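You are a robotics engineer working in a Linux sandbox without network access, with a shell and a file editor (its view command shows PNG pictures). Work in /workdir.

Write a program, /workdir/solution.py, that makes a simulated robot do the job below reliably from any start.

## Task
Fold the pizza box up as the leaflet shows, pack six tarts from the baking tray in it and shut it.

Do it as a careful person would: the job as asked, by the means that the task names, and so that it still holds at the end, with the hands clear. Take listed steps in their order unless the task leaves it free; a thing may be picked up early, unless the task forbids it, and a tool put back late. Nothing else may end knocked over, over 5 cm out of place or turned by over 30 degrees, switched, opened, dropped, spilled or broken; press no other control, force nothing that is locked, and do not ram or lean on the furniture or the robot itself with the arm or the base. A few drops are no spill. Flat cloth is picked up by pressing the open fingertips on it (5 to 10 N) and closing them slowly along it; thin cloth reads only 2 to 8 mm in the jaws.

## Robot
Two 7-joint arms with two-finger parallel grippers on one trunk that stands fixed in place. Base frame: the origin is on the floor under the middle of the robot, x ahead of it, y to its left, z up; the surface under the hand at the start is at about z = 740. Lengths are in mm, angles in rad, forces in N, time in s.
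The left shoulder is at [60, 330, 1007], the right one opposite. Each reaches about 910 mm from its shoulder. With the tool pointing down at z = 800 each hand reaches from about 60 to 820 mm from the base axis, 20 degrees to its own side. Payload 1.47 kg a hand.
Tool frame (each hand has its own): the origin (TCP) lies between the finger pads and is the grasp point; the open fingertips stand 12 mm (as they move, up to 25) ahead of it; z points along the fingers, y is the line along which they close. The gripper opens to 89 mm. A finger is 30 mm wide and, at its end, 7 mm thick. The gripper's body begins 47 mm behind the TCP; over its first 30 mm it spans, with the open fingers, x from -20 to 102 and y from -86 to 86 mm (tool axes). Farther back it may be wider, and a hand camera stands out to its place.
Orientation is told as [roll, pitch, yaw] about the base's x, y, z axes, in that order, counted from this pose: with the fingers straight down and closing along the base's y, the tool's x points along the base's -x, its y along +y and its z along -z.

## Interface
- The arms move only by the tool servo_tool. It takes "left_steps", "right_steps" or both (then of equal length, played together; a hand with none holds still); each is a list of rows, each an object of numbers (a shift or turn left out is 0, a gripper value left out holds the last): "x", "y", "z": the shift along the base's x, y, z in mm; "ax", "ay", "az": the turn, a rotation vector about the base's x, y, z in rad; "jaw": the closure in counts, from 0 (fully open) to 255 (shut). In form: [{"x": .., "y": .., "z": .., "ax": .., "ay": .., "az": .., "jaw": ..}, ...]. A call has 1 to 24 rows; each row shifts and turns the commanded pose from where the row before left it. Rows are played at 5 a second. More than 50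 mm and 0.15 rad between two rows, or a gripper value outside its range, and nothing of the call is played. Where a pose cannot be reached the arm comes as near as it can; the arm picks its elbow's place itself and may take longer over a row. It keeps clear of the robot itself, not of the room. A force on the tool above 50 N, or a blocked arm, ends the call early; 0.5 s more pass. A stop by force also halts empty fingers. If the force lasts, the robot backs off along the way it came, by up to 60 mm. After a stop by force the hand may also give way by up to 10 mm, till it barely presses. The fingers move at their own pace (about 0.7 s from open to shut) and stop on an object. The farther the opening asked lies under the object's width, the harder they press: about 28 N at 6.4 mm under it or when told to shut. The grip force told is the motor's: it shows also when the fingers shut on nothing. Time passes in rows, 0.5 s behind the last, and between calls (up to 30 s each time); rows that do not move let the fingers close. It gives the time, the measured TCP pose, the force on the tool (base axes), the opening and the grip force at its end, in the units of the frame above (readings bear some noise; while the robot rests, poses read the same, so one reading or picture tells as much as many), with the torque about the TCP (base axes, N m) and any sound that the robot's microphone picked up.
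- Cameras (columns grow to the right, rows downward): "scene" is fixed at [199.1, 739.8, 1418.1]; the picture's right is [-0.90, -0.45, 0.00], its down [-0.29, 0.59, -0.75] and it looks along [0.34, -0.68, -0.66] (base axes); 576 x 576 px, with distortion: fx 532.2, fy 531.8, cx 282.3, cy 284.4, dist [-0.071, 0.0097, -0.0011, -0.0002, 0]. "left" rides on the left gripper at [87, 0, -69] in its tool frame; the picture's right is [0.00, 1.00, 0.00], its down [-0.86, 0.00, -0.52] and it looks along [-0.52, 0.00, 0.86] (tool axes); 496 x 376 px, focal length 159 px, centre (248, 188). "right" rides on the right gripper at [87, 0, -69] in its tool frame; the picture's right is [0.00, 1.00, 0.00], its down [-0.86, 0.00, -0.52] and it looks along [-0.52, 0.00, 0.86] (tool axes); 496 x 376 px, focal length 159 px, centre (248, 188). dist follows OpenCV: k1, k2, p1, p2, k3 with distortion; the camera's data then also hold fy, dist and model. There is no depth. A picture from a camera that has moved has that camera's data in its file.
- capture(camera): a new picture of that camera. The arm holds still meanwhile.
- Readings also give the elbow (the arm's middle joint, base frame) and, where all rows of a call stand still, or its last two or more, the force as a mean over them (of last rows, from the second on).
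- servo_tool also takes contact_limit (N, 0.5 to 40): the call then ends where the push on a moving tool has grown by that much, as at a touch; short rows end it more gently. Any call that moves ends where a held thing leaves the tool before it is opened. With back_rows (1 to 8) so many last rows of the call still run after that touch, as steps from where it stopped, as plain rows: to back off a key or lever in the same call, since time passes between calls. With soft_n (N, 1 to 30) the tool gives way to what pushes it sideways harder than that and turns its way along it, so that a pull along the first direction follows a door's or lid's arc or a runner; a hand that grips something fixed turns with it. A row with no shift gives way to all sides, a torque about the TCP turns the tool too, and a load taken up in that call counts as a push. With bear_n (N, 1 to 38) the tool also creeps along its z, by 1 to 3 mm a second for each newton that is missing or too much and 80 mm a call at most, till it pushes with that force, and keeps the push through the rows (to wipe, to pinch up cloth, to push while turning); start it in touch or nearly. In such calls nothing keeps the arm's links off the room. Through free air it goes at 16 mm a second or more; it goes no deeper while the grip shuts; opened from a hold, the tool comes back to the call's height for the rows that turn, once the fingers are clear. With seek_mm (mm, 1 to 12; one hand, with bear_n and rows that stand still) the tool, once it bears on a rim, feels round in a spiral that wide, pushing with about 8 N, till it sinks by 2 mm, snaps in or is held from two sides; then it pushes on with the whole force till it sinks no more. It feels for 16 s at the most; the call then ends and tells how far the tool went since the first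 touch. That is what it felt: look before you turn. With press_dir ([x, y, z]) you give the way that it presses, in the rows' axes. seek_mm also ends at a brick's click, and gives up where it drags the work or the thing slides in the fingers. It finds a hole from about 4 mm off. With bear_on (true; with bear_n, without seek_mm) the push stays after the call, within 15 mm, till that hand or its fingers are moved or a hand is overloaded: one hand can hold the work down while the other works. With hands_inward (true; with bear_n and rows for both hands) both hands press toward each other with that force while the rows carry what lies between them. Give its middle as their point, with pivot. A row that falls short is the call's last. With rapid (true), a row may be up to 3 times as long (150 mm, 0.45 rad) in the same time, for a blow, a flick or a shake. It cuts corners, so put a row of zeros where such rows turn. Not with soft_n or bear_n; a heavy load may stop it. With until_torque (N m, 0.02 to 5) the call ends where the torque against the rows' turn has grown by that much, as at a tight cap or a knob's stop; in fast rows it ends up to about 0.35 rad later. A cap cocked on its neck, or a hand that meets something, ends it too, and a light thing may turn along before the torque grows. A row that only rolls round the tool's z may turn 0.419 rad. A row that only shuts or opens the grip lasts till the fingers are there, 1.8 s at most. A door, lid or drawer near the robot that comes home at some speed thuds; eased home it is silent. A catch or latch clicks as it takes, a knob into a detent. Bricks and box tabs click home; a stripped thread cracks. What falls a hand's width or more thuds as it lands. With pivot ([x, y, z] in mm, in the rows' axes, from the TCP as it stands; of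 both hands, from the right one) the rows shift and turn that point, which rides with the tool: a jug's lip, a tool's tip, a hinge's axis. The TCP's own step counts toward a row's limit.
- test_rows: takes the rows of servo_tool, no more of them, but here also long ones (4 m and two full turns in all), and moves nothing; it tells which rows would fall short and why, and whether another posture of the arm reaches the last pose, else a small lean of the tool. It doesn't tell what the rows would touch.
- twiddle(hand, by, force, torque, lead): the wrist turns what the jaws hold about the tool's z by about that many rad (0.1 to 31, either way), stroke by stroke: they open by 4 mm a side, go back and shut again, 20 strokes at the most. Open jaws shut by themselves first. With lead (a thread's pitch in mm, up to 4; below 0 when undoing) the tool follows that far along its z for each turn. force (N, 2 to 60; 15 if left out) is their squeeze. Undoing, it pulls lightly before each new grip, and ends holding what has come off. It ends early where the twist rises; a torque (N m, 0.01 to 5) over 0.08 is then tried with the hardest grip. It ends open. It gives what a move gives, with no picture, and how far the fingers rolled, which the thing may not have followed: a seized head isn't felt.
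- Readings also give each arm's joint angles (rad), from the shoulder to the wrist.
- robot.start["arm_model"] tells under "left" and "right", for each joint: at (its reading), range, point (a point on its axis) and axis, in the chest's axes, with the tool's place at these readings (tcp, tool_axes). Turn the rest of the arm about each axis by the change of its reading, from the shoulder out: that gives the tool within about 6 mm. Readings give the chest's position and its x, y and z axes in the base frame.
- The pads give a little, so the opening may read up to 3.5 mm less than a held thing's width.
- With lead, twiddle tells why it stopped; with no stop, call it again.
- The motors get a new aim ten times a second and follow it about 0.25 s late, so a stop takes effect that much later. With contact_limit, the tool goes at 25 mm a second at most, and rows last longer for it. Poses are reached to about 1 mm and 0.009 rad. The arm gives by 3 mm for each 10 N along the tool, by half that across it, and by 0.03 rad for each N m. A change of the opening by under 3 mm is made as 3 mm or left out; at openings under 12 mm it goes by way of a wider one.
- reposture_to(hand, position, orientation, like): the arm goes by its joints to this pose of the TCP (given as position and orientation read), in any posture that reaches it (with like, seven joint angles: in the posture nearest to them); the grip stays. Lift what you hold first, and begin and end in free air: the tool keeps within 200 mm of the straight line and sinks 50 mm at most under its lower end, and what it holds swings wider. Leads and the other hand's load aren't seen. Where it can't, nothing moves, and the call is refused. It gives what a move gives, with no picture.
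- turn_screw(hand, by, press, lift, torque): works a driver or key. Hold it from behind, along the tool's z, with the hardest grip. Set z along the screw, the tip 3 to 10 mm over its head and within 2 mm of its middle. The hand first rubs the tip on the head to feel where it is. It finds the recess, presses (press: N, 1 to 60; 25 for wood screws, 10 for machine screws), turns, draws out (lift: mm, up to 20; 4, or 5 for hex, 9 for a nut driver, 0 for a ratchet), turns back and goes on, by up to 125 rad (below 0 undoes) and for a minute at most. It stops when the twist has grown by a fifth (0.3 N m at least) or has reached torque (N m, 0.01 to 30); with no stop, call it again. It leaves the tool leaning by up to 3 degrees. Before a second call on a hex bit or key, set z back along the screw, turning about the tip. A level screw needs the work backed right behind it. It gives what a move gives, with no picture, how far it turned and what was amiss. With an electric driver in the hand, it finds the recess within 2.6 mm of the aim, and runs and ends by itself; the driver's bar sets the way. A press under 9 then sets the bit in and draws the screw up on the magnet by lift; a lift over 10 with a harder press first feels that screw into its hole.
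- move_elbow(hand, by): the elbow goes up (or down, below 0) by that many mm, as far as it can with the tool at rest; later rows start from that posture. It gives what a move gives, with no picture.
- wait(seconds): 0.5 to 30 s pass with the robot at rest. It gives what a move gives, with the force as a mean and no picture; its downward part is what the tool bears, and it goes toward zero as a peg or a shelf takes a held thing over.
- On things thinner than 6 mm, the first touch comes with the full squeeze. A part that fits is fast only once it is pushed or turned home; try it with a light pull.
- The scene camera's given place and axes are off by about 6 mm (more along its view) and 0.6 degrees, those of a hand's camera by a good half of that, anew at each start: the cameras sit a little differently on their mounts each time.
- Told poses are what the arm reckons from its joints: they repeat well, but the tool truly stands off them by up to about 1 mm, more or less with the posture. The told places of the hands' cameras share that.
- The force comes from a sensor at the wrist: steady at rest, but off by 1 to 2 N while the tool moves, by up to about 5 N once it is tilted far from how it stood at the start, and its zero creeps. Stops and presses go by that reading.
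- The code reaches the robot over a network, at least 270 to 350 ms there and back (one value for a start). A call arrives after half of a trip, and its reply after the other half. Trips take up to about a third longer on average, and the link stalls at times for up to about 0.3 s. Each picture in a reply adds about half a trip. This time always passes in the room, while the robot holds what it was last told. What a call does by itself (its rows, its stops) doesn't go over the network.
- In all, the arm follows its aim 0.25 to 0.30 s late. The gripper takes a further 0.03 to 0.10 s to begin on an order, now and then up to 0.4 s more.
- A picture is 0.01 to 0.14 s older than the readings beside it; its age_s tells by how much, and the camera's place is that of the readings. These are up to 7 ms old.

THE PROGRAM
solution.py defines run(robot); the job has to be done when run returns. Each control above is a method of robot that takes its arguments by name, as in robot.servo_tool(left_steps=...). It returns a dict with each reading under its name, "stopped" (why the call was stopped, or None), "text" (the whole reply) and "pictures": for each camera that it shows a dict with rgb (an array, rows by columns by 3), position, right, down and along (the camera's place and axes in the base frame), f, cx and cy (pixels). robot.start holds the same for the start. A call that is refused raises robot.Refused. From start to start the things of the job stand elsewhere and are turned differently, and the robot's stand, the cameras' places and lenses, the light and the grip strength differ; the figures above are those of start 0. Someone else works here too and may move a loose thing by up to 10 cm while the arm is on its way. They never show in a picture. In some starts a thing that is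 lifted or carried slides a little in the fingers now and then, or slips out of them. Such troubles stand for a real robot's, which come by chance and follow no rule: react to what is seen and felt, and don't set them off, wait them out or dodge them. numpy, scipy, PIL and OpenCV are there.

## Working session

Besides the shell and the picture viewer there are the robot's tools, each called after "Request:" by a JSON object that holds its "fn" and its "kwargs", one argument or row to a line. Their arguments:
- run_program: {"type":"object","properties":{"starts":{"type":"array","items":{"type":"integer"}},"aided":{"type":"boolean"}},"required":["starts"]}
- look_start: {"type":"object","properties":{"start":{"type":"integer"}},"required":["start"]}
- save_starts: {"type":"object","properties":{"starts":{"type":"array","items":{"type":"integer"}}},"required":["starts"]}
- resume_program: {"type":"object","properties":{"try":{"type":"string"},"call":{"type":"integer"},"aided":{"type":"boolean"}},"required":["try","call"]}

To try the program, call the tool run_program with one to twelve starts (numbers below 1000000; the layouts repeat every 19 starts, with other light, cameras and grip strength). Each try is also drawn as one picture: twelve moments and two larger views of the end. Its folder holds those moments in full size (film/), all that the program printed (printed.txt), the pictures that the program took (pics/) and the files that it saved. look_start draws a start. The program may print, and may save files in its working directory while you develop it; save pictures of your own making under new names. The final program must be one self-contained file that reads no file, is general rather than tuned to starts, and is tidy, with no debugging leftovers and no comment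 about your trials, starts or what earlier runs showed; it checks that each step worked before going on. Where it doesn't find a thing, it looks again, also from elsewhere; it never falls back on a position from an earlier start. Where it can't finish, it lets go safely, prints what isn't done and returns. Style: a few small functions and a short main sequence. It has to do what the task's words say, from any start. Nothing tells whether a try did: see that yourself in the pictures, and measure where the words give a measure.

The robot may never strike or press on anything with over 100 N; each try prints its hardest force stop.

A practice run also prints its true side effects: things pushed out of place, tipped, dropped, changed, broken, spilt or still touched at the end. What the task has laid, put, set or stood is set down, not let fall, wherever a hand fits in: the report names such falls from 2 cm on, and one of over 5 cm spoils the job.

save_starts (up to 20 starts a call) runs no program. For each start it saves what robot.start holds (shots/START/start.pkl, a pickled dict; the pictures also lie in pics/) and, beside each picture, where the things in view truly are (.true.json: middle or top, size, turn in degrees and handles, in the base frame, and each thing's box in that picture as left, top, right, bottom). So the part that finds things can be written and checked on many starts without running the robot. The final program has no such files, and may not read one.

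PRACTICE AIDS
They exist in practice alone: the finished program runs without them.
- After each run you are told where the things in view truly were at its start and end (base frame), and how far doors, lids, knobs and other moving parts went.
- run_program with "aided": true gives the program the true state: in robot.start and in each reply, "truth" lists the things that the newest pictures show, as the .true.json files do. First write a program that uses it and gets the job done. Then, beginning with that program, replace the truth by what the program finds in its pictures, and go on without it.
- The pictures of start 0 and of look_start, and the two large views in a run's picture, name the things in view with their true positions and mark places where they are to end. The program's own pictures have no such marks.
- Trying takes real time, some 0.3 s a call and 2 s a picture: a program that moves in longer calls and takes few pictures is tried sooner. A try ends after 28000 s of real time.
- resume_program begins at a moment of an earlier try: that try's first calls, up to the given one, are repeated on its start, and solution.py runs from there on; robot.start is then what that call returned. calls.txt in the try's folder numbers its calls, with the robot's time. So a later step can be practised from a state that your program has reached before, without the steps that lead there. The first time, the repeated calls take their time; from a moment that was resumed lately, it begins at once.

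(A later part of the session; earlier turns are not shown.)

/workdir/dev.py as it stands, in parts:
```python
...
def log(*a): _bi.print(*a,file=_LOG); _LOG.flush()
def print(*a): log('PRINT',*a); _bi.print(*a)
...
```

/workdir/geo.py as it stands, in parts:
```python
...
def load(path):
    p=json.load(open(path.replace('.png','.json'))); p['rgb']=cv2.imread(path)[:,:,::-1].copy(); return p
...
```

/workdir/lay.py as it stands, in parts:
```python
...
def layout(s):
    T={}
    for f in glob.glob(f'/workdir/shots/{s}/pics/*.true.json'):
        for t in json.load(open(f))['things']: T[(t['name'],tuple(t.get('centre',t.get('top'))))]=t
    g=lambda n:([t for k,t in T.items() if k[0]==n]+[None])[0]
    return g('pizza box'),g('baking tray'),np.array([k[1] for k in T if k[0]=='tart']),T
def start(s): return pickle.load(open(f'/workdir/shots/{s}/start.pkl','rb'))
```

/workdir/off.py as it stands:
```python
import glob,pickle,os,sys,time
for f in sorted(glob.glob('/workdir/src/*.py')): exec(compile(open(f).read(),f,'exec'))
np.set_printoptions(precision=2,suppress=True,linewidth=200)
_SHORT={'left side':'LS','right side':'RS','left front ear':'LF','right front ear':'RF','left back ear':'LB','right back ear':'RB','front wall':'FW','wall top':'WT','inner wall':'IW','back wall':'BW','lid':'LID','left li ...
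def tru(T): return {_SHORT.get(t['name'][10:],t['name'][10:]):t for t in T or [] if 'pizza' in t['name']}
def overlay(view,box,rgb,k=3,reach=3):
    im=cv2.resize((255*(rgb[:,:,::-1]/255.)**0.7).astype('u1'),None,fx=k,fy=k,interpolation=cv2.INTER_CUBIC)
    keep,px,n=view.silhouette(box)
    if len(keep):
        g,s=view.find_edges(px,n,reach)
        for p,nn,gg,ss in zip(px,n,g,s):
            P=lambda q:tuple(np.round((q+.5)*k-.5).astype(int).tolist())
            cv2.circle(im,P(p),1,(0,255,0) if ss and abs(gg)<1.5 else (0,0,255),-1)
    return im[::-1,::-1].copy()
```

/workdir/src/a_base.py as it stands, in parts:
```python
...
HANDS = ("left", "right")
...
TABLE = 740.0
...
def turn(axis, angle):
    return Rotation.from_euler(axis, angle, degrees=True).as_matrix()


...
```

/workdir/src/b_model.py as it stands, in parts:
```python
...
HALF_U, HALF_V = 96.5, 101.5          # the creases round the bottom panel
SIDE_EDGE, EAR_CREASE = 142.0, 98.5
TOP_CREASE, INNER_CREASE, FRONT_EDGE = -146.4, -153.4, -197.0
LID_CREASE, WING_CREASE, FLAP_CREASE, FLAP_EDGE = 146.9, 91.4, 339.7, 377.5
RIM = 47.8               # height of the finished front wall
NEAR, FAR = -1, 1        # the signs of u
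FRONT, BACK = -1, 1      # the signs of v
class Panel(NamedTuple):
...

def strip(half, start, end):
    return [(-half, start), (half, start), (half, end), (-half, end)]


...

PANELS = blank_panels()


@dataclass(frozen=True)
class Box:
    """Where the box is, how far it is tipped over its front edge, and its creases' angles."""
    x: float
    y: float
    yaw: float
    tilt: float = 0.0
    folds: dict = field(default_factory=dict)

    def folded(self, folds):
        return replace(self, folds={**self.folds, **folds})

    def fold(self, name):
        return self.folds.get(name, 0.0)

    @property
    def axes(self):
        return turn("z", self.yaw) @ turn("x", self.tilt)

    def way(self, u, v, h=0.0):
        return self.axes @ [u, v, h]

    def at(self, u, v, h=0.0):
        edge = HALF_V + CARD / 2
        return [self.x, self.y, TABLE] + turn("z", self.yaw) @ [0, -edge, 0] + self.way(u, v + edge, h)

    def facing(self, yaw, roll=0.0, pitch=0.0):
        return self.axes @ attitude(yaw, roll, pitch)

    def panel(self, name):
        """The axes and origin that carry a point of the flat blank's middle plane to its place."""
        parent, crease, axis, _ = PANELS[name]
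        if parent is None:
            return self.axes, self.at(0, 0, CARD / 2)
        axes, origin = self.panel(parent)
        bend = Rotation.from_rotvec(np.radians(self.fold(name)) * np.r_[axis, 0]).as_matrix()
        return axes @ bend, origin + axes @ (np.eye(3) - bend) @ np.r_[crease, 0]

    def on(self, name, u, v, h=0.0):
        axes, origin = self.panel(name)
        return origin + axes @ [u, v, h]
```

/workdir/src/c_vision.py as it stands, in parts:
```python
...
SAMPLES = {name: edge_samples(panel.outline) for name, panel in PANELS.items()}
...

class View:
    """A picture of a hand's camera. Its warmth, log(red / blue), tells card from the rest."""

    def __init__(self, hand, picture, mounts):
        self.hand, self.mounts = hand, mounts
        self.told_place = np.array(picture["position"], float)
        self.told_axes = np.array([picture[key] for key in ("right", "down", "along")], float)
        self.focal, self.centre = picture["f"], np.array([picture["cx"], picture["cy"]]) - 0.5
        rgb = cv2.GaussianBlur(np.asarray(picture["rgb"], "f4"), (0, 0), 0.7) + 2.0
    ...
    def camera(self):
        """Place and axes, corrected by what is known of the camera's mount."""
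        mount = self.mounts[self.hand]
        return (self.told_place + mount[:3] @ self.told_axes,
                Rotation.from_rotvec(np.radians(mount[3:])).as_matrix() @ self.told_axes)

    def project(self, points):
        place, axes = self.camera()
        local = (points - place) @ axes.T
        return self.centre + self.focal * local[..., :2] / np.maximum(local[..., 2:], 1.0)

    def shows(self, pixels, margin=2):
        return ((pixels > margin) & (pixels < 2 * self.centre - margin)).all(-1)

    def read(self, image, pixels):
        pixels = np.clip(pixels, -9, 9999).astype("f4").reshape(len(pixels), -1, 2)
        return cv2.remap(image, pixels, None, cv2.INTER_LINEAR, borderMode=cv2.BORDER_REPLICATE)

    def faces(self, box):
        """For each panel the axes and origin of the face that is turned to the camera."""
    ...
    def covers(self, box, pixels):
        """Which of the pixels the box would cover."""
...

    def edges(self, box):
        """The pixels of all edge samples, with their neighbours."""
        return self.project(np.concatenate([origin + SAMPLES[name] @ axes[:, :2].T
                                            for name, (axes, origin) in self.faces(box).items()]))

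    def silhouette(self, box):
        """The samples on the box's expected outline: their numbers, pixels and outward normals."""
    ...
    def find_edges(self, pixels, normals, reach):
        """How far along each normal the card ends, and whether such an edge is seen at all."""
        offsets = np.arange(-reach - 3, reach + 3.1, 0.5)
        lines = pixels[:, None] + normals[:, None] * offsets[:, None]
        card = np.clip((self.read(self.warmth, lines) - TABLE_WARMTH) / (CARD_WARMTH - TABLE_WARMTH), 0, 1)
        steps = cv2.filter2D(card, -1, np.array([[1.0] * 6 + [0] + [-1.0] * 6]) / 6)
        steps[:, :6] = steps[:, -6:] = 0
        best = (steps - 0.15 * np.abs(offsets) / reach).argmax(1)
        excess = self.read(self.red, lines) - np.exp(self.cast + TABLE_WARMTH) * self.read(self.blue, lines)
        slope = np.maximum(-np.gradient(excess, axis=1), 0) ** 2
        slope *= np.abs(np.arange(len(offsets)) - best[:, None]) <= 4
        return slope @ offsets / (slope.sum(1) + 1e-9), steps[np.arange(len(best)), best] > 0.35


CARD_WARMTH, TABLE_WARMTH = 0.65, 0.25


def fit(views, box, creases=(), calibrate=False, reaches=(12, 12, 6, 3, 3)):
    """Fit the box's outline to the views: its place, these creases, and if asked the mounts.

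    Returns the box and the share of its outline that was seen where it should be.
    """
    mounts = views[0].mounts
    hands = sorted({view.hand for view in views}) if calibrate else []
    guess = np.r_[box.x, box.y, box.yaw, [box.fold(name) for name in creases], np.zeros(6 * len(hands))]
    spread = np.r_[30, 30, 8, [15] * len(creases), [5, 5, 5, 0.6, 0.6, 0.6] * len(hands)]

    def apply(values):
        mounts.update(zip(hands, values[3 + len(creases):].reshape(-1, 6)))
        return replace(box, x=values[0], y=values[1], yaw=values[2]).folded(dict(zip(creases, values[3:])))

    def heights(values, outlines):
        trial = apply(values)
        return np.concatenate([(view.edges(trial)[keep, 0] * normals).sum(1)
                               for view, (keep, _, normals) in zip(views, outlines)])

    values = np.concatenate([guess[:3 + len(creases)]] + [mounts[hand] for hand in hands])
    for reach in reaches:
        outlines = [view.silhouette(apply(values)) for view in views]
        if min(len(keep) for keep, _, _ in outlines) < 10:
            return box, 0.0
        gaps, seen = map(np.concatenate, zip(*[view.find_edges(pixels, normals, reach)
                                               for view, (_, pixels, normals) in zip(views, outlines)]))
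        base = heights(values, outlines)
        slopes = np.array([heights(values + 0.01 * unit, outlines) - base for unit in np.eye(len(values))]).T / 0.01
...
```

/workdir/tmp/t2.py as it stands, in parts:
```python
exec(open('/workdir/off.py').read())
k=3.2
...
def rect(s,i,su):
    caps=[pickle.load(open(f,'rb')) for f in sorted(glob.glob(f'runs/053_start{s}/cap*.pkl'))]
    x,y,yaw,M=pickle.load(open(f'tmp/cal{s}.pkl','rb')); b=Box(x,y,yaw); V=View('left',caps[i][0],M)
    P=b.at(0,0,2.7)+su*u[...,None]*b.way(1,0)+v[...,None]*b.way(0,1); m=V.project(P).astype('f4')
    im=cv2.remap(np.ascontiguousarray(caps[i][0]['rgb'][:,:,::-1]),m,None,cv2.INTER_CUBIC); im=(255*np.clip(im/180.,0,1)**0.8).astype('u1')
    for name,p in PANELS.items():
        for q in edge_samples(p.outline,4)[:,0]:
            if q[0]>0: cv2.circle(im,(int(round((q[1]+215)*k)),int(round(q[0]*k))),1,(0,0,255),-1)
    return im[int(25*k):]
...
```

View /workdir/tmp/a.png

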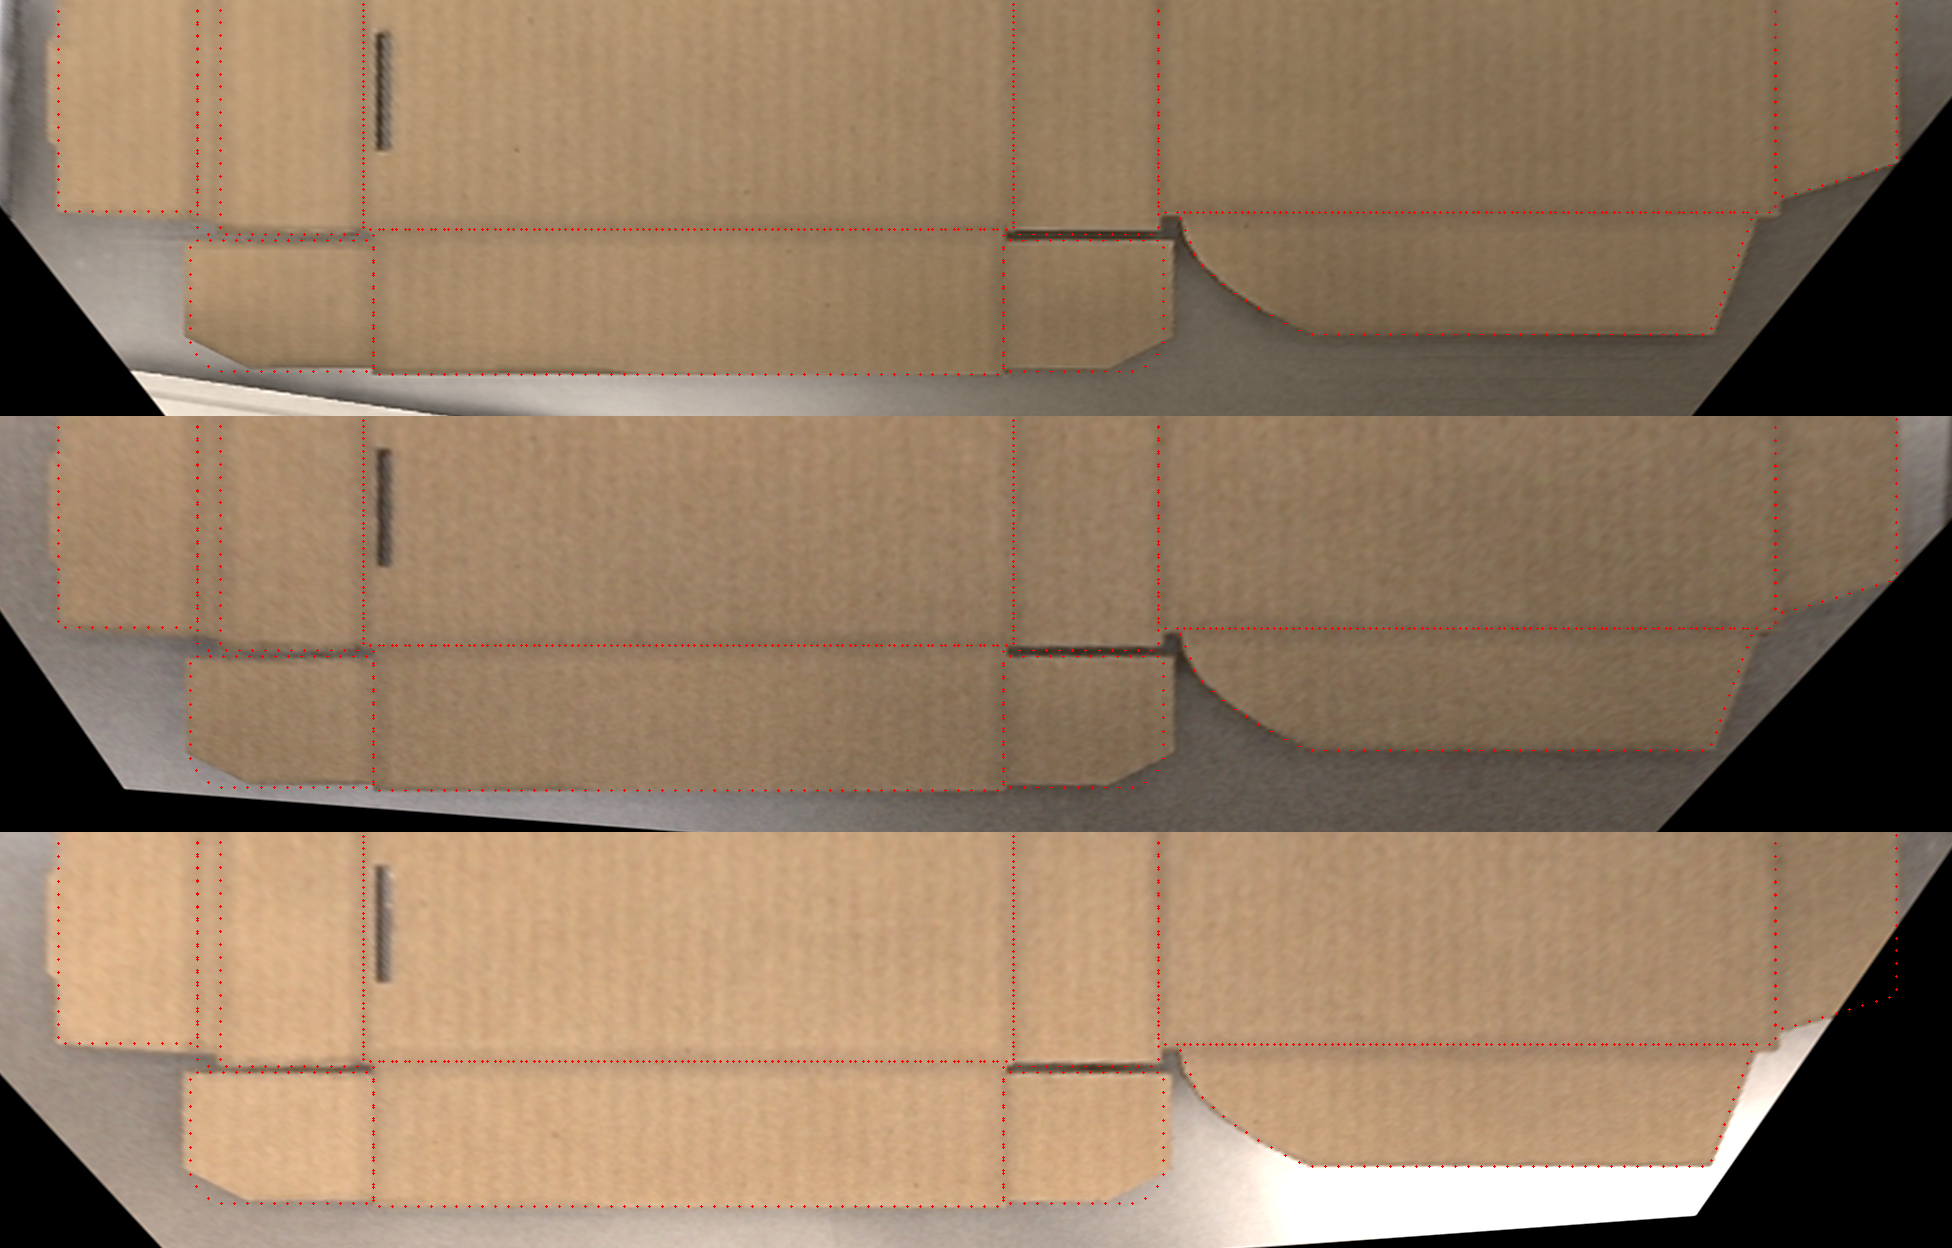

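```bash
cd /workdir; python3 - <<'E'
s=open('src/b_model.py').read()
a=s.index('def strip('); b=s.index('PANELS = blank_panels()')
s=s[:a]+'''def strip(start, end, half, half_at_end=None):
    far = half_at_end or half
    return [(-half, start), (half, start), (far, end), (-far, end)]


def blank_panels():
    panels = {
        "bottom": Panel(None, (0, 0), (1, 0), strip(-HALF_V, HALF_V, HALF_U)),
        "front": Panel("bottom", (0, -HALF_V), (-1, 0), strip(-HALF_V, TOP_CREASE, 97.5)),
        "top": Panel("front", (0, TOP_CREASE), (-1, 0), strip(TOP_CREASE, INNER_CREASE, 94.5)),
        "inner": Panel("top", (0, INNER_CREASE), (-1, 0), strip(INNER_CREASE, FRONT_EDGE, 94, 91.5)),
        "back": Panel("bottom", (0, HALF_V), (1, 0), strip(HALF_V, LID_CREASE, 97)),
        "lid": Panel("back", (0, LID_CREASE), (1, 0), strip(LID_CREASE, FLAP_CREASE, 92.5)),
        "flap": Panel("lid", (0, FLAP_CREASE), (1, 0), strip(FLAP_CREASE, FLAP_EDGE, 88, 76))}
    side = [(HALF_U, -EAR_CREASE), (SIDE_EDGE, -EAR_CREASE), (SIDE_EDGE, EAR_CREASE),
            (HALF_U, EAR_CREASE)]
    wing = [(91.4, 153.5), (98.5, 154), (106.4, 159), (115.4, 169), (122.4, 180), (129.6, 193.5),
            (129.6, 320.5), (91.4, 334)]
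    tab = [(37, FRONT_EDGE), (38.5, -200), (69.5, -200), (71, FRONT_EDGE)]
    for su in (NEAR, FAR):
        for name, parent, crease, outline in (("side", "bottom", HALF_U, side),
                                              ("wing", "lid", WING_CREASE, wing),
                                              ("tab", "inner", 0, tab)):
            panels[name, su] = Panel(parent, (su * crease, 0), (0, -su),
                                     [(su * u, v) for u, v in outline])
        for sv, end in ((FRONT, 157.2), (BACK, 151.8)):
            ear = [(100, EAR_CREASE), (140.4, EAR_CREASE), (140.4, end - 19), (130.5, end), (100, end)]
            panels["ear", su, sv] = Panel(("side", su), (0, sv * EAR_CREASE), (sv, 0),
                                          [(su * u, sv * v) for u, v in ear])
    return panels


'''+s[b:]
s=s.replace('339.7, 377.5','340.0, 378.0')
open('src/b_model.py','w').write(s)
s=open('src/c_vision.py').read()
a=s.index('class View:'); b=s.index('    def project(')
s=s[:a]+'''@dataclass
class Camera:
    """What is learnt of a hand's camera: its mount's error (mm, degrees) and the card's warmth."""
    mount: np.ndarray
    card: float


def warmth(rgb):
    """log(red / blue), which tells card and tarts from the table and the robot in any shade."""
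    return np.log(rgb[..., 0] / rgb[..., 2])


def smooth(picture):
    return cv2.GaussianBlur(np.asarray(picture["rgb"], "f4"), (0, 0), 0.7) + 2.0


def new_camera(picture):
    white_gripper = smooth(picture)[-25:, 170:330]
    return Camera(np.zeros(6), float(np.median(warmth(white_gripper))) + 0.52)


class View:
    """A picture of a hand's camera."""

    CONTRAST = 0.3       # the card is at least so much warmer than the table

    def __init__(self, picture, camera):
        self.camera, self.rgb = camera, smooth(picture)
        self.told_place = np.array(picture["position"], float)
        self.told_axes = np.array([picture[key] for key in ("right", "down", "along")], float)
        self.focal, self.centre = picture["f"], np.array([picture["cx"], picture["cy"]]) - 0.5
        self.warmth = warmth(self.rgb) - camera.card
        self.card = np.clip(1 + self.warmth / self.CONTRAST, 0, 1)
        self.excess = self.rgb[..., 0] - np.exp(camera.card - 0.4).astype("f4") * self.rgb[..., 2]

    def pose(self):
        """The camera's place and axes, corrected for its mount."""
        mount = self.camera.mount
        return (self.told_place + mount[:3] @ self.told_axes,
                Rotation.from_rotvec(np.radians(mount[3:])).as_matrix() @ self.told_axes)

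'''+s[b:]
s=s.replace('self.camera()','self.pose()')
s=s.replace('''        card = np.clip((self.read(self.warmth, lines) - TABLE_WARMTH) / (CARD_WARMTH - TABLE_WARMTH), 0, 1)
        steps = cv2.filter2D(card, -1,''','''        steps = cv2.filter2D(self.read(self.card, lines), -1,''')
s=s.replace('''        excess = self.read(self.red, lines) - np.exp(self.cast + TABLE_WARMTH) * self.read(self.blue, lines)
        slope = np.maximum(-np.gradient(excess, axis=1), 0) ** 2''','''        slope = np.maximum(-np.gradient(self.read(self.excess, lines), axis=1), 0) ** 2''')
s=s.replace('''CARD_WARMTH, TABLE_WARMTH = 0.65, 0.25


''','')
s=s.replace('''    mounts = views[0].mounts
    hands = sorted({view.hand for view in views}) if calibrate else []
''','')
s=s.replace('calibrate=False','cameras=()').replace('len(hands)','len(cameras)')
s=s.replace('''        mounts.update(zip(hands, values[3 + len(creases):].reshape(-1, 6)))
''','''        for camera, mount in zip(cameras, values[3 + len(creases):].reshape(-1, 6)):
            camera.mount = mount
''').replace('[mounts[hand] for hand in hands]','[camera.mount for camera in cameras]')
open('src/c_vision.py','w').write(s)
E
cat > tmp/t1.py <<'E'
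exec(open('/workdir/off.py').read())
names=[(n,i) for n in PANELS for i in range(len(SAMPLES[n]))]; res={}
for s in (0,2,8,10,13):
    caps=[pickle.load(open(f,'rb')) for f in sorted(glob.glob(f'runs/053_start{s}/cap*.pkl'))]
    T=tru(caps[0][1]); t=T['box']; box=Box(*t['centre'][:2],t['yaw']); C=new_camera(caps[0][0])
    T={}
    for c in caps: T.update(tru(c[1]))
    d=np.array(T['FL']['centre'][:2])-T['IW']['centre'][:2]; yaw=np.degrees(np.arctan2(-d[0],d[1]))
    V=[View(c[0],C) for c in caps]
    t0=time.time(); b,q=fit(V[1:],box,cameras=[C],reaches=(14,12,8,6,3,3)); t0=time.time()-t0
    print(s,'true',box.x,box.y,'%.2f'%yaw,'fit %.2f %.2f %.2f q %.2f'%(b.x,b.y,b.yaw,q),C.mount,'%.1fs'%t0)
    for v in V:
        b1,q=fit([v],b); print('    %.1f %.1f %.2f q%.2f'%(b1.x-b.x,b1.y-b.y,b1.yaw-b.yaw,q),end='')
        keep,px,n=v.silhouette(b); g,ok=v.find_edges(px,n,3); e=v.edges(b)[keep]; sc=np.linalg.norm(e[:,1]-e[:,0],axis=1)
        for k,gg,o,ss in zip(keep,g,ok,sc):
            if o:
                nm,i=names[k]; a=SAMPLES[nm][i]; dd=a[1]-a[0]; res.setdefault((str(nm),round(dd[0],1),round(dd[1],1)),[]).append(gg)
    print()
    for sub in ((1,3),(2,3),(1,2,3),(0,2,3)):
        C.mount=np.zeros(6); b1,q=fit([V[i] for i in sub],box,cameras=[C],reaches=(14,12,8,6,3,3)); print('   ',sub,'%.1f %.1f %.2f q%.2f'%(b1.x-b.x,b1.y-b.y,b1.yaw-b.yaw,q),C.mount)
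print([(k,round(float(np.median(v)),1)) for k,v in res.items() if len(v)>25])
E
python3 tmp/t1.py
```

```text
0 true 590.0 131.0 0.21 fit 590.41 131.06 0.33 q 0.88 [-3.01  2.18 -0.94 -0.18  0.06  0.18] 1.3s
    -0.1 1.7 -0.02 q0.93    -0.0 0.3 0.00 q0.94    0.1 1.3 -0.10 q0.80    -0.2 0.2 -0.03 q0.92    0.5 0.2 -0.05 q0.81    0.0 -0.3 0.03 q0.84    0.2 -0.7 0.07 q0.84
    (1, 3) -0.3 0.4 -0.18 q0.94 [-1.44  1.18 -0.99 -0.01  0.27  0.13]
    (2, 3) 0.3 0.5 -0.23 q0.87 [-3.25  1.34 -1.34 -0.14  0.14  0.  ]
    (1, 2, 3) -0.3 0.4 -0.20 q0.90 [-1.77  1.85 -0.86 -0.15  0.26  0.11]
    (0, 2, 3) -0.3 0.5 -0.38 q0.90 [-2.21  1.7  -1.1  -0.15  0.29 -0.09]
2 true 503.0 220.0 4.51 fit 502.84 220.40 4.54 q 0.88 [-0.27 -2.05  0.77  0.03 -0.48 -0.05] 1.6s
    -0.4 0.7 0.03 q0.97    -0.1 0.2 -0.02 q0.94    0.1 -0.1 -0.07 q0.82    0.0 0.0 0.02 q0.95    0.0 0.3 -0.04 q0.81    0.1 -0.2 0.02 q0.77    0.3 -1.0 0.10 q0.84
    (1, 3) -0.3 0.1 -0.20 q0.95 [ 0.41 -2.71  0.62  0.18 -0.34 -0.2 ]
    (2, 3) -0.2 -0.2 -0.19 q0.89 [-0.06 -2.12  0.71  0.05 -0.4  -0.24]
    (1, 2, 3) -0.3 0.1 -0.21 q0.91 [ 0.36 -2.38  0.68  0.11 -0.34 -0.2 ]
    (0, 2, 3) -0.2 0.1 -0.31 q0.92 [-0.05 -2.48  0.52  0.1  -0.33 -0.34]
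8 true 637.0 188.0 -27.09 fit 637.16 187.79 -27.10 q 0.84 [-0.54 -1.86  7.79 -0.05  0.13 -0.23] 1.3s
    1.3 2.4 0.22 q0.79    -0.0 -0.0 0.01 q0.84    0.6 1.0 -0.01 q0.88    0.2 0.1 -0.05 q0.91    -0.0 0.2 0.01 q0.79    -0.1 -0.2 0.08 q0.81    -0.5 -0.4 -0.12 q0.85
    (1, 3) 0.4 0.1 0.27 q0.88 [ 0.34 -2.28  7.91  0.08  0.14  0.09]
    (2, 3) 1.4 0.3 0.21 q0.89 [-1.4  -2.11  7.28 -0.17 -0.01 -0.04]
    (1, 2, 3) 0.4 0.1 0.23 q0.88 [-0.91 -1.26  8.07 -0.19  0.   -0.02]
    (0, 2, 3) 0.7 0.9 -0.26 q0.86 [ 0.03 -1.28  7.57 -0.27  0.35 -0.41]
10 true 570.0 161.0 28.53 fit 570.12 161.07 28.52 q 0.88 [ 2.41 -1.51  8.3  -0.09 -0.4   0.03] 1.2s
    0.2 0.8 0.02 q0.98    -0.5 0.6 -0.02 q0.89    -0.0 0.1 -0.09 q0.88    0.3 0.3 0.14 q0.93    0.2 -0.1 -0.07 q0.85    -0.1 -0.1 -0.02 q0.84    0.2 0.0 0.08 q0.87
    (1, 3) -0.3 0.1 -0.11 q0.91 [ 3.   -1.28  8.18 -0.06 -0.27 -0.08]
    (2, 3) 0.2 0.5 -0.12 q0.90 [ 2.2  -1.49  7.96 -0.08 -0.3  -0.12]
    (1, 2, 3) -0.3 0.2 -0.13 q0.89 [ 3.17 -1.39  8.2  -0.07 -0.25 -0.07]
    (0, 2, 3) 0.2 0.4 -0.04 q0.93 [ 2.54 -1.35  7.98 -0.1  -0.31 -0.03]
13 true 558.0 257.0 7.98 fit 556.66 256.04 7.89 q 0.82 [-2.45  1.88  5.71 -0.36  0.15 -0.02] 1.2s
    0.0 0.8 0.06 q0.92    0.1 -0.1 0.00 q0.88    -0.0 -1.3 -0.26 q0.76    0.0 0.0 0.02 q0.87    -0.2 0.3 0.06 q0.79    0.2 -0.1 0.08 q0.77    0.1 -1.1 0.01 q0.78
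    (1, 3) 0.1 0.0 0.07 q0.88 [-1.69  0.44  5.31 -0.06  0.18  0.06]
    (2, 3) -0.1 -0.2 0.00 q0.82 [-2.73  1.65  5.56 -0.26  0.09 -0.02]
    (1, 2, 3) 0.0 -0.0 0.03 q0.84 [-2.44  1.09  5.45 -0.18  0.13  0.01]
    (0, 2, 3) 0.2 0.4 0.07 q0.85 [-2.98  1.18  5.36 -0.21  0.1   0.04]
[(('inner', np.float64(1.0), np.float64(0.0)), -0.2), (('inner', np.float64(0.1), np.float64(1.0)), -0.3), (('inner', np.float64(0.1), np.float64(-1.0)), -0.2), (('lid', np.float64(0.0), np.float64(1.0)), 1.2), (('lid', np.float64(-1.0), np.float64(0.0)), 0.9), (('flap', np.float64(-0.3), np.float64(1.0)), 0.1), (('flap', np.float64(-1.0), np.float64(0.0)), 0.1), (('flap', np.float64(-0.3), np.float64(-1.0)), -0.1), (("('side', -1)", np.float64(0.0), np.float64(-1.0)), 0.0), (("('wing', -1)", np.float64(-0.9), np.float64(-0.3)), 0.1), (("('wing', -1)", np.float64(0.0), np.float64(-1.0)), -0.0), (("('wing', -1)", np.float64(0.5), np.float64(-0.9)), -0.1), (("('wing', -1)", np.float64(0.5), np.float64(-0.8)), -0.1), (("('wing', -1)", np.float64(0.7), np.float64(-0.7)), -0.2), (("('tab', -1)", np.float64(1.0), np.float64(0.0)), -0.1), (("('ear', -1, -1)", np.float64(0.0), np.float64(-1.0)), -0.2), (("('ear', -1, -1)", np.float64(0.5), np.float64(-0.9)), -0.2), (("('ear', -1, -1)", np.float64(1.0), np.float64(0.0)), 0.0), (("('ear', -1, 1)", np.float64(-1.0), np.float64(0.0)), -0.3), (("('ear', -1, 1)", np.float64(-0.5), np.float64(-0.9)), -0.3), (("('ear', -1, 1)", np.float64(0.0), np.float64(-1.0)), -0.1), (("('side', 1)", np.float64(0.0), np.float64(1.0)), -0.0), (("('wing', 1)", np.float64(0.7), np.float64(0.7)), 0.2), (("('wing', 1)", np.float64(0.5), np.float64(0.8)), 0.1), (("('wing', 1)", np.float64(0.5), np.float64(0.9)), 0.1), (("('wing', 1)", np.float64(0.0), np.float64(1.0)), 0.2), (("('wing',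 1)", np.float64(-0.9), np.float64(0.3)), 0.7), (("('tab', 1)", np.float64(1.0), np.float64(0.0)), -0.3), (("('ear', 1, -1)", np.float64(1.0), np.float64(0.0)), -0.4), (("('ear', 1, -1)", np.float64(0.5), np.float64(0.9)), -0.7), (("('ear', 1, -1)", np.float64(0.0), np.float64(1.0)), -0.5), (("('ear', 1, 1)", np.float64(0.0), np.float64(1.0)), 0.0), (("('ear', 1, 1)", np.float64(-0.5), np.float64(0.9)), -0.1), (("('ear', 1, 1)", np.float64(-1.0), np.float64(0.0)), 0.1), (('lid', np.float64(0.0), np.float64(-1.0)), 0.2), (("('ear', 1, -1)", np.float64(0.0), np.float64(-1.0)), -0.3), (("('ear', 1, 1)", np.float64(0.0), np.float64(-1.0)), 0.0), (('back', np.float64(0.0), np.float64(1.0)), -0.1)]
```

```bash
cd /workdir; cat >> src/c_vision.py <<'E'

def search(view, box, span=130.0, swing=36.0):
    """The place within `span` and `swing` of this one where the box's outline shows best."""
    keep, _, normals = view.silhouette(box)
    if len(keep) < 10:
        return box
    place, axes = view.pose()
    points = view.edge_points(box)[keep[::2], 0]
    across = np.cross(np.cross(points - place, normals[::2] @ axes[:2]), points - place)
    across *= 12 / np.linalg.norm(across, axis=1, keepdims=True)
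    probes = np.r_[points - across, points + across] - [box.x, box.y, 0]
    steps = np.arange(-span, span + 1, 10.0)
    spots = np.array([[box.x + x, box.y + y, 0] for x in steps for y in steps])
    best = (-np.inf, box)
    for yaw in np.arange(-swing, swing + 1, 4.0):
        pixels = view.project(spots[:, None] + probes @ turn("z", yaw).T)
        card = (view.read(view.card, pixels) - 0.5) * view.shows(pixels)
        score = card[:, :len(points)].sum(1) - card[:, len(points):].sum(1)
        x, y, _ = spots[score.argmax()]
        if score.max() > best[0]:
            best = (score.max(), replace(box, x=x, y=y, yaw=box.yaw + yaw))
    return best[1]


def likeliest_fold(view, box, name):
    """The box with this crease at the angle that explains the picture best, the expected if in doubt."""
    pixels = np.mgrid[2:view.card.shape[1]:4, 2:view.card.shape[0]:4].reshape(2, -1).T.astype(float)
    card = view.read(view.card, pixels)[:, 0] > 0.5
    trials = [box] + [box.folded({name: float(angle)}) for angle in range(-10, 121, 10)]
    misses = [np.sum(view.covers(trial, pixels) != card) for trial in trials]
    misses[0] -= 12
    return trials[int(np.argmin(misses))]


def find_tarts(view, middle, span, height=TABLE + TART_TOP):
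    """The middles of the tarts' tops that the view shows within `span` of a place."""
    cell = max(1.0, span / 150)
    steps = np.arange(-span, span + 0.1, cell)
    grid = np.stack(np.meshgrid(middle[0] + steps, middle[1] + steps, [height], indexing="ij"), -1)[:, :, 0]
    pixels = view.project(grid)
    pastry = (np.clip((view.read(view.warmth, pixels) - 0.2) / 0.25, 0, 1) * view.shows(pixels)).astype("f4")
    around = np.arange(-int(36 / cell), int(36 / cell) + 1) * cell
    radius = np.hypot(*np.meshgrid(around, around))
    disc, ring = radius < TART / 2, (radius >= TART / 2) & (radius < 36)
    score = cv2.filter2D(pastry, -1, (disc / disc.sum() - 0.5 * ring / ring.sum()).astype("f4"))
    tarts = []
    while score.max() > 0.55:
        peak = grid[np.unravel_index(score.argmax(), score.shape)]
        tarts.append(peak)
        score[np.linalg.norm(grid - peak, axis=-1) < 0.85 * TART] = 0
    return tarts

E
python3 - <<'E'
s=open('/workdir/src/c_vision.py').read()
s=s.replace('''    def edges(self, box):
        """The pixels of all edge samples, with their neighbours."""
        return self.project(np.concatenate([origin + SAMPLES[name] @ axes[:, :2].T
                                            for name, (axes, origin) in self.faces(box).items()]))
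''','''    def edge_points(self, box):
        """The places of all edge samples, each with its neighbour."""
        return np.concatenate([origin + SAMPLES[name] @ axes[:, :2].T
                               for name, (axes, origin) in self.faces(box).items()])

    def edges(self, box):
        return self.project(self.edge_points(box))
''')
open('/workdir/src/c_vision.py','w').write(s)
s=open('/workdir/src/b_model.py').read()
s=s.replace('''NEAR, FAR = -1, 1''','''TART, TART_TOP = 52.0, 21.0           # a tart's width, and its rim's height over the table
NEAR, FAR = -1, 1''')
open('/workdir/src/b_model.py','w').write(s)
E
cat > tmp/t3.py <<'E'
exec(open('/workdir/off.py').read())
sys.path.insert(0,'/workdir'); from lay import *
for s in range(19):
    st=start(s); box,tray,tarts,T=layout(s); p=st['pictures']['left']; C=new_camera(p); v=View(p,C)
    t0=time.time(); b=search(v,Box(540,220,0),220,60); b,q=fit([v],b); t0=time.time()-t0
    o='%d err %.0f %.0f %.1f q%.2f %.1fs'%(s,b.x-box['centre'][0],b.y-box['centre'][1],b.yaw-box['yaw'],q,t0)
    b,q=fit([v],b,cameras=[C]); o+=' | %.0f %.0f %.1f q%.2f'%(b.x-box['centre'][0],b.y-box['centre'][1],b.yaw-box['yaw'],q)
    for h in HANDS:
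        p=st['pictures'][h]; v=View(p,C if h=='left' else new_camera(p)); tt=find_tarts(v,(600,-100),300)
        o+=' %s %s'%(h,[int(np.linalg.norm(tarts[:,:2]-t[:2],axis=1).min()) for t in tt])
    print(o)
E
python3 tmp/t3.py
```

```text
0 err -0 6 0.1 q0.93 2.1s | -0 1 0.3 q0.93 left [1, 2, 3, 2] right [1, 1, 1, 1]
1 err -5 2 -0.1 q0.98 2.0s | -3 -2 0.0 q0.99 left [7, 7, 9, 7] right [7, 7, 5, 7, 5]
2 err 1 -3 -0.6 q0.98 1.7s | 1 -3 -0.6 q0.98 left [4, 5] right [2, 1, 4, 3]
3 err -1 -0 -0.1 q0.83 1.5s | -4 -1 -0.1 q0.90 left [6, 5, 7, 6] right [6, 7, 8, 10, 9]
4 err 3 2 -0.1 q0.99 2.0s | 4 -0 -0.1 q0.99 left [2, 1] right [6]
5 err 0 -1 0.1 q0.97 1.9s | 0 -4 0.2 q0.98 left [5, 6] right [7, 7, 6, 6]
6 err -0 -2 0.7 q0.87 1.8s | 0 -1 0.6 q0.98 left [1] right [5, 2, 4, 2]
7 err 2 5 0.2 q0.84 1.9s | 5 4 0.2 q0.90 left [] right [8, 12, 16]
8 err 1 3 0.5 q0.58 2.0s | -4 1 0.5 q0.82 left [5, 5] right [8]
9 err 1 -3 -0.3 q0.93 1.8s | 2 -3 -0.3 q0.94 left [3, 2] right [8, 9, 10]
10 err -3 -0 -0.7 q0.53 1.9s | -3 -5 -0.6 q0.97 left [8] right [3, 8, 7, 4]
11 err -3 0 -0.4 q0.70 1.9s | -5 -2 -0.3 q0.83 left [8, 11, 8, 7] right [4, 4, 2, 5, 3]
12 err -2 -2 0.1 q0.89 1.7s | -1 -3 0.1 q0.89 left [5, 8] right [4, 6, 5]
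13 err -2 1 0.1 q0.72 1.9s | -4 -2 0.1 q0.92 left [6] right [5]
14 err -0 -0 -0.1 q0.88 1.7s | -0 -1 -0.1 q0.89 left [1, 2] right [0, 2, 1]
15 err 5 0 -0.1 q0.41 2.2s | 6 -2 -0.1 q0.82 left [4, 2] right [2, 3]
16 err 0 1 0.1 q0.85 2.2s | 2 -3 0.2 q0.85 left [2] right [4, 4, 3, 3, 1, 1]
17 err 6 -3 -0.4 q0.81 2.1s | 5 -5 -0.3 q0.84 left [7, 6] right [2, 3, 3, 4]
18 err -1 -3 0.4 q0.89 2.1s | 0 -3 0.5 q0.90 left [3, 4] right [0, 3, 1, 4, 2]
```

```bash
cd /workdir; cat > tmp/t4.py <<'E'
exec(open('/workdir/off.py').read())
rows=[]
for s,i in ((0,8),(13,8),(10,6),(8,6)):
    p=pickle.load(open(f'runs/053_start{s}/cap{i:03d}.pkl','rb'))[0]; C=new_camera(pickle.load(open(f'runs/053_start{s}/cap000.pkl','rb'))[0]); v=View(p,C)
    sl=(slice(None,None,-1),slice(None,None,-1))
    g=np.log(v.rgb[...,1]/v.rgb[...,2]); g-=np.median(g[np.abs(v.warmth)<0.08])
    cm=lambda x:cv2.applyColorMap(np.clip((x[sl]+0.5)*170,0,255).astype('u1'),cv2.COLORMAP_TURBO)
    rows.append(np.hstack([x[70:,:300] for x in (p['rgb'][::-1,::-1,::-1],cm(v.warmth),cm(g))]))
cv2.imwrite('tmp/a.png',np.vstack([np.hstack(rows[:2]),np.hstack(rows[2:])]))
E
python3 tmp/t4.py
```

```text
(no output)
```

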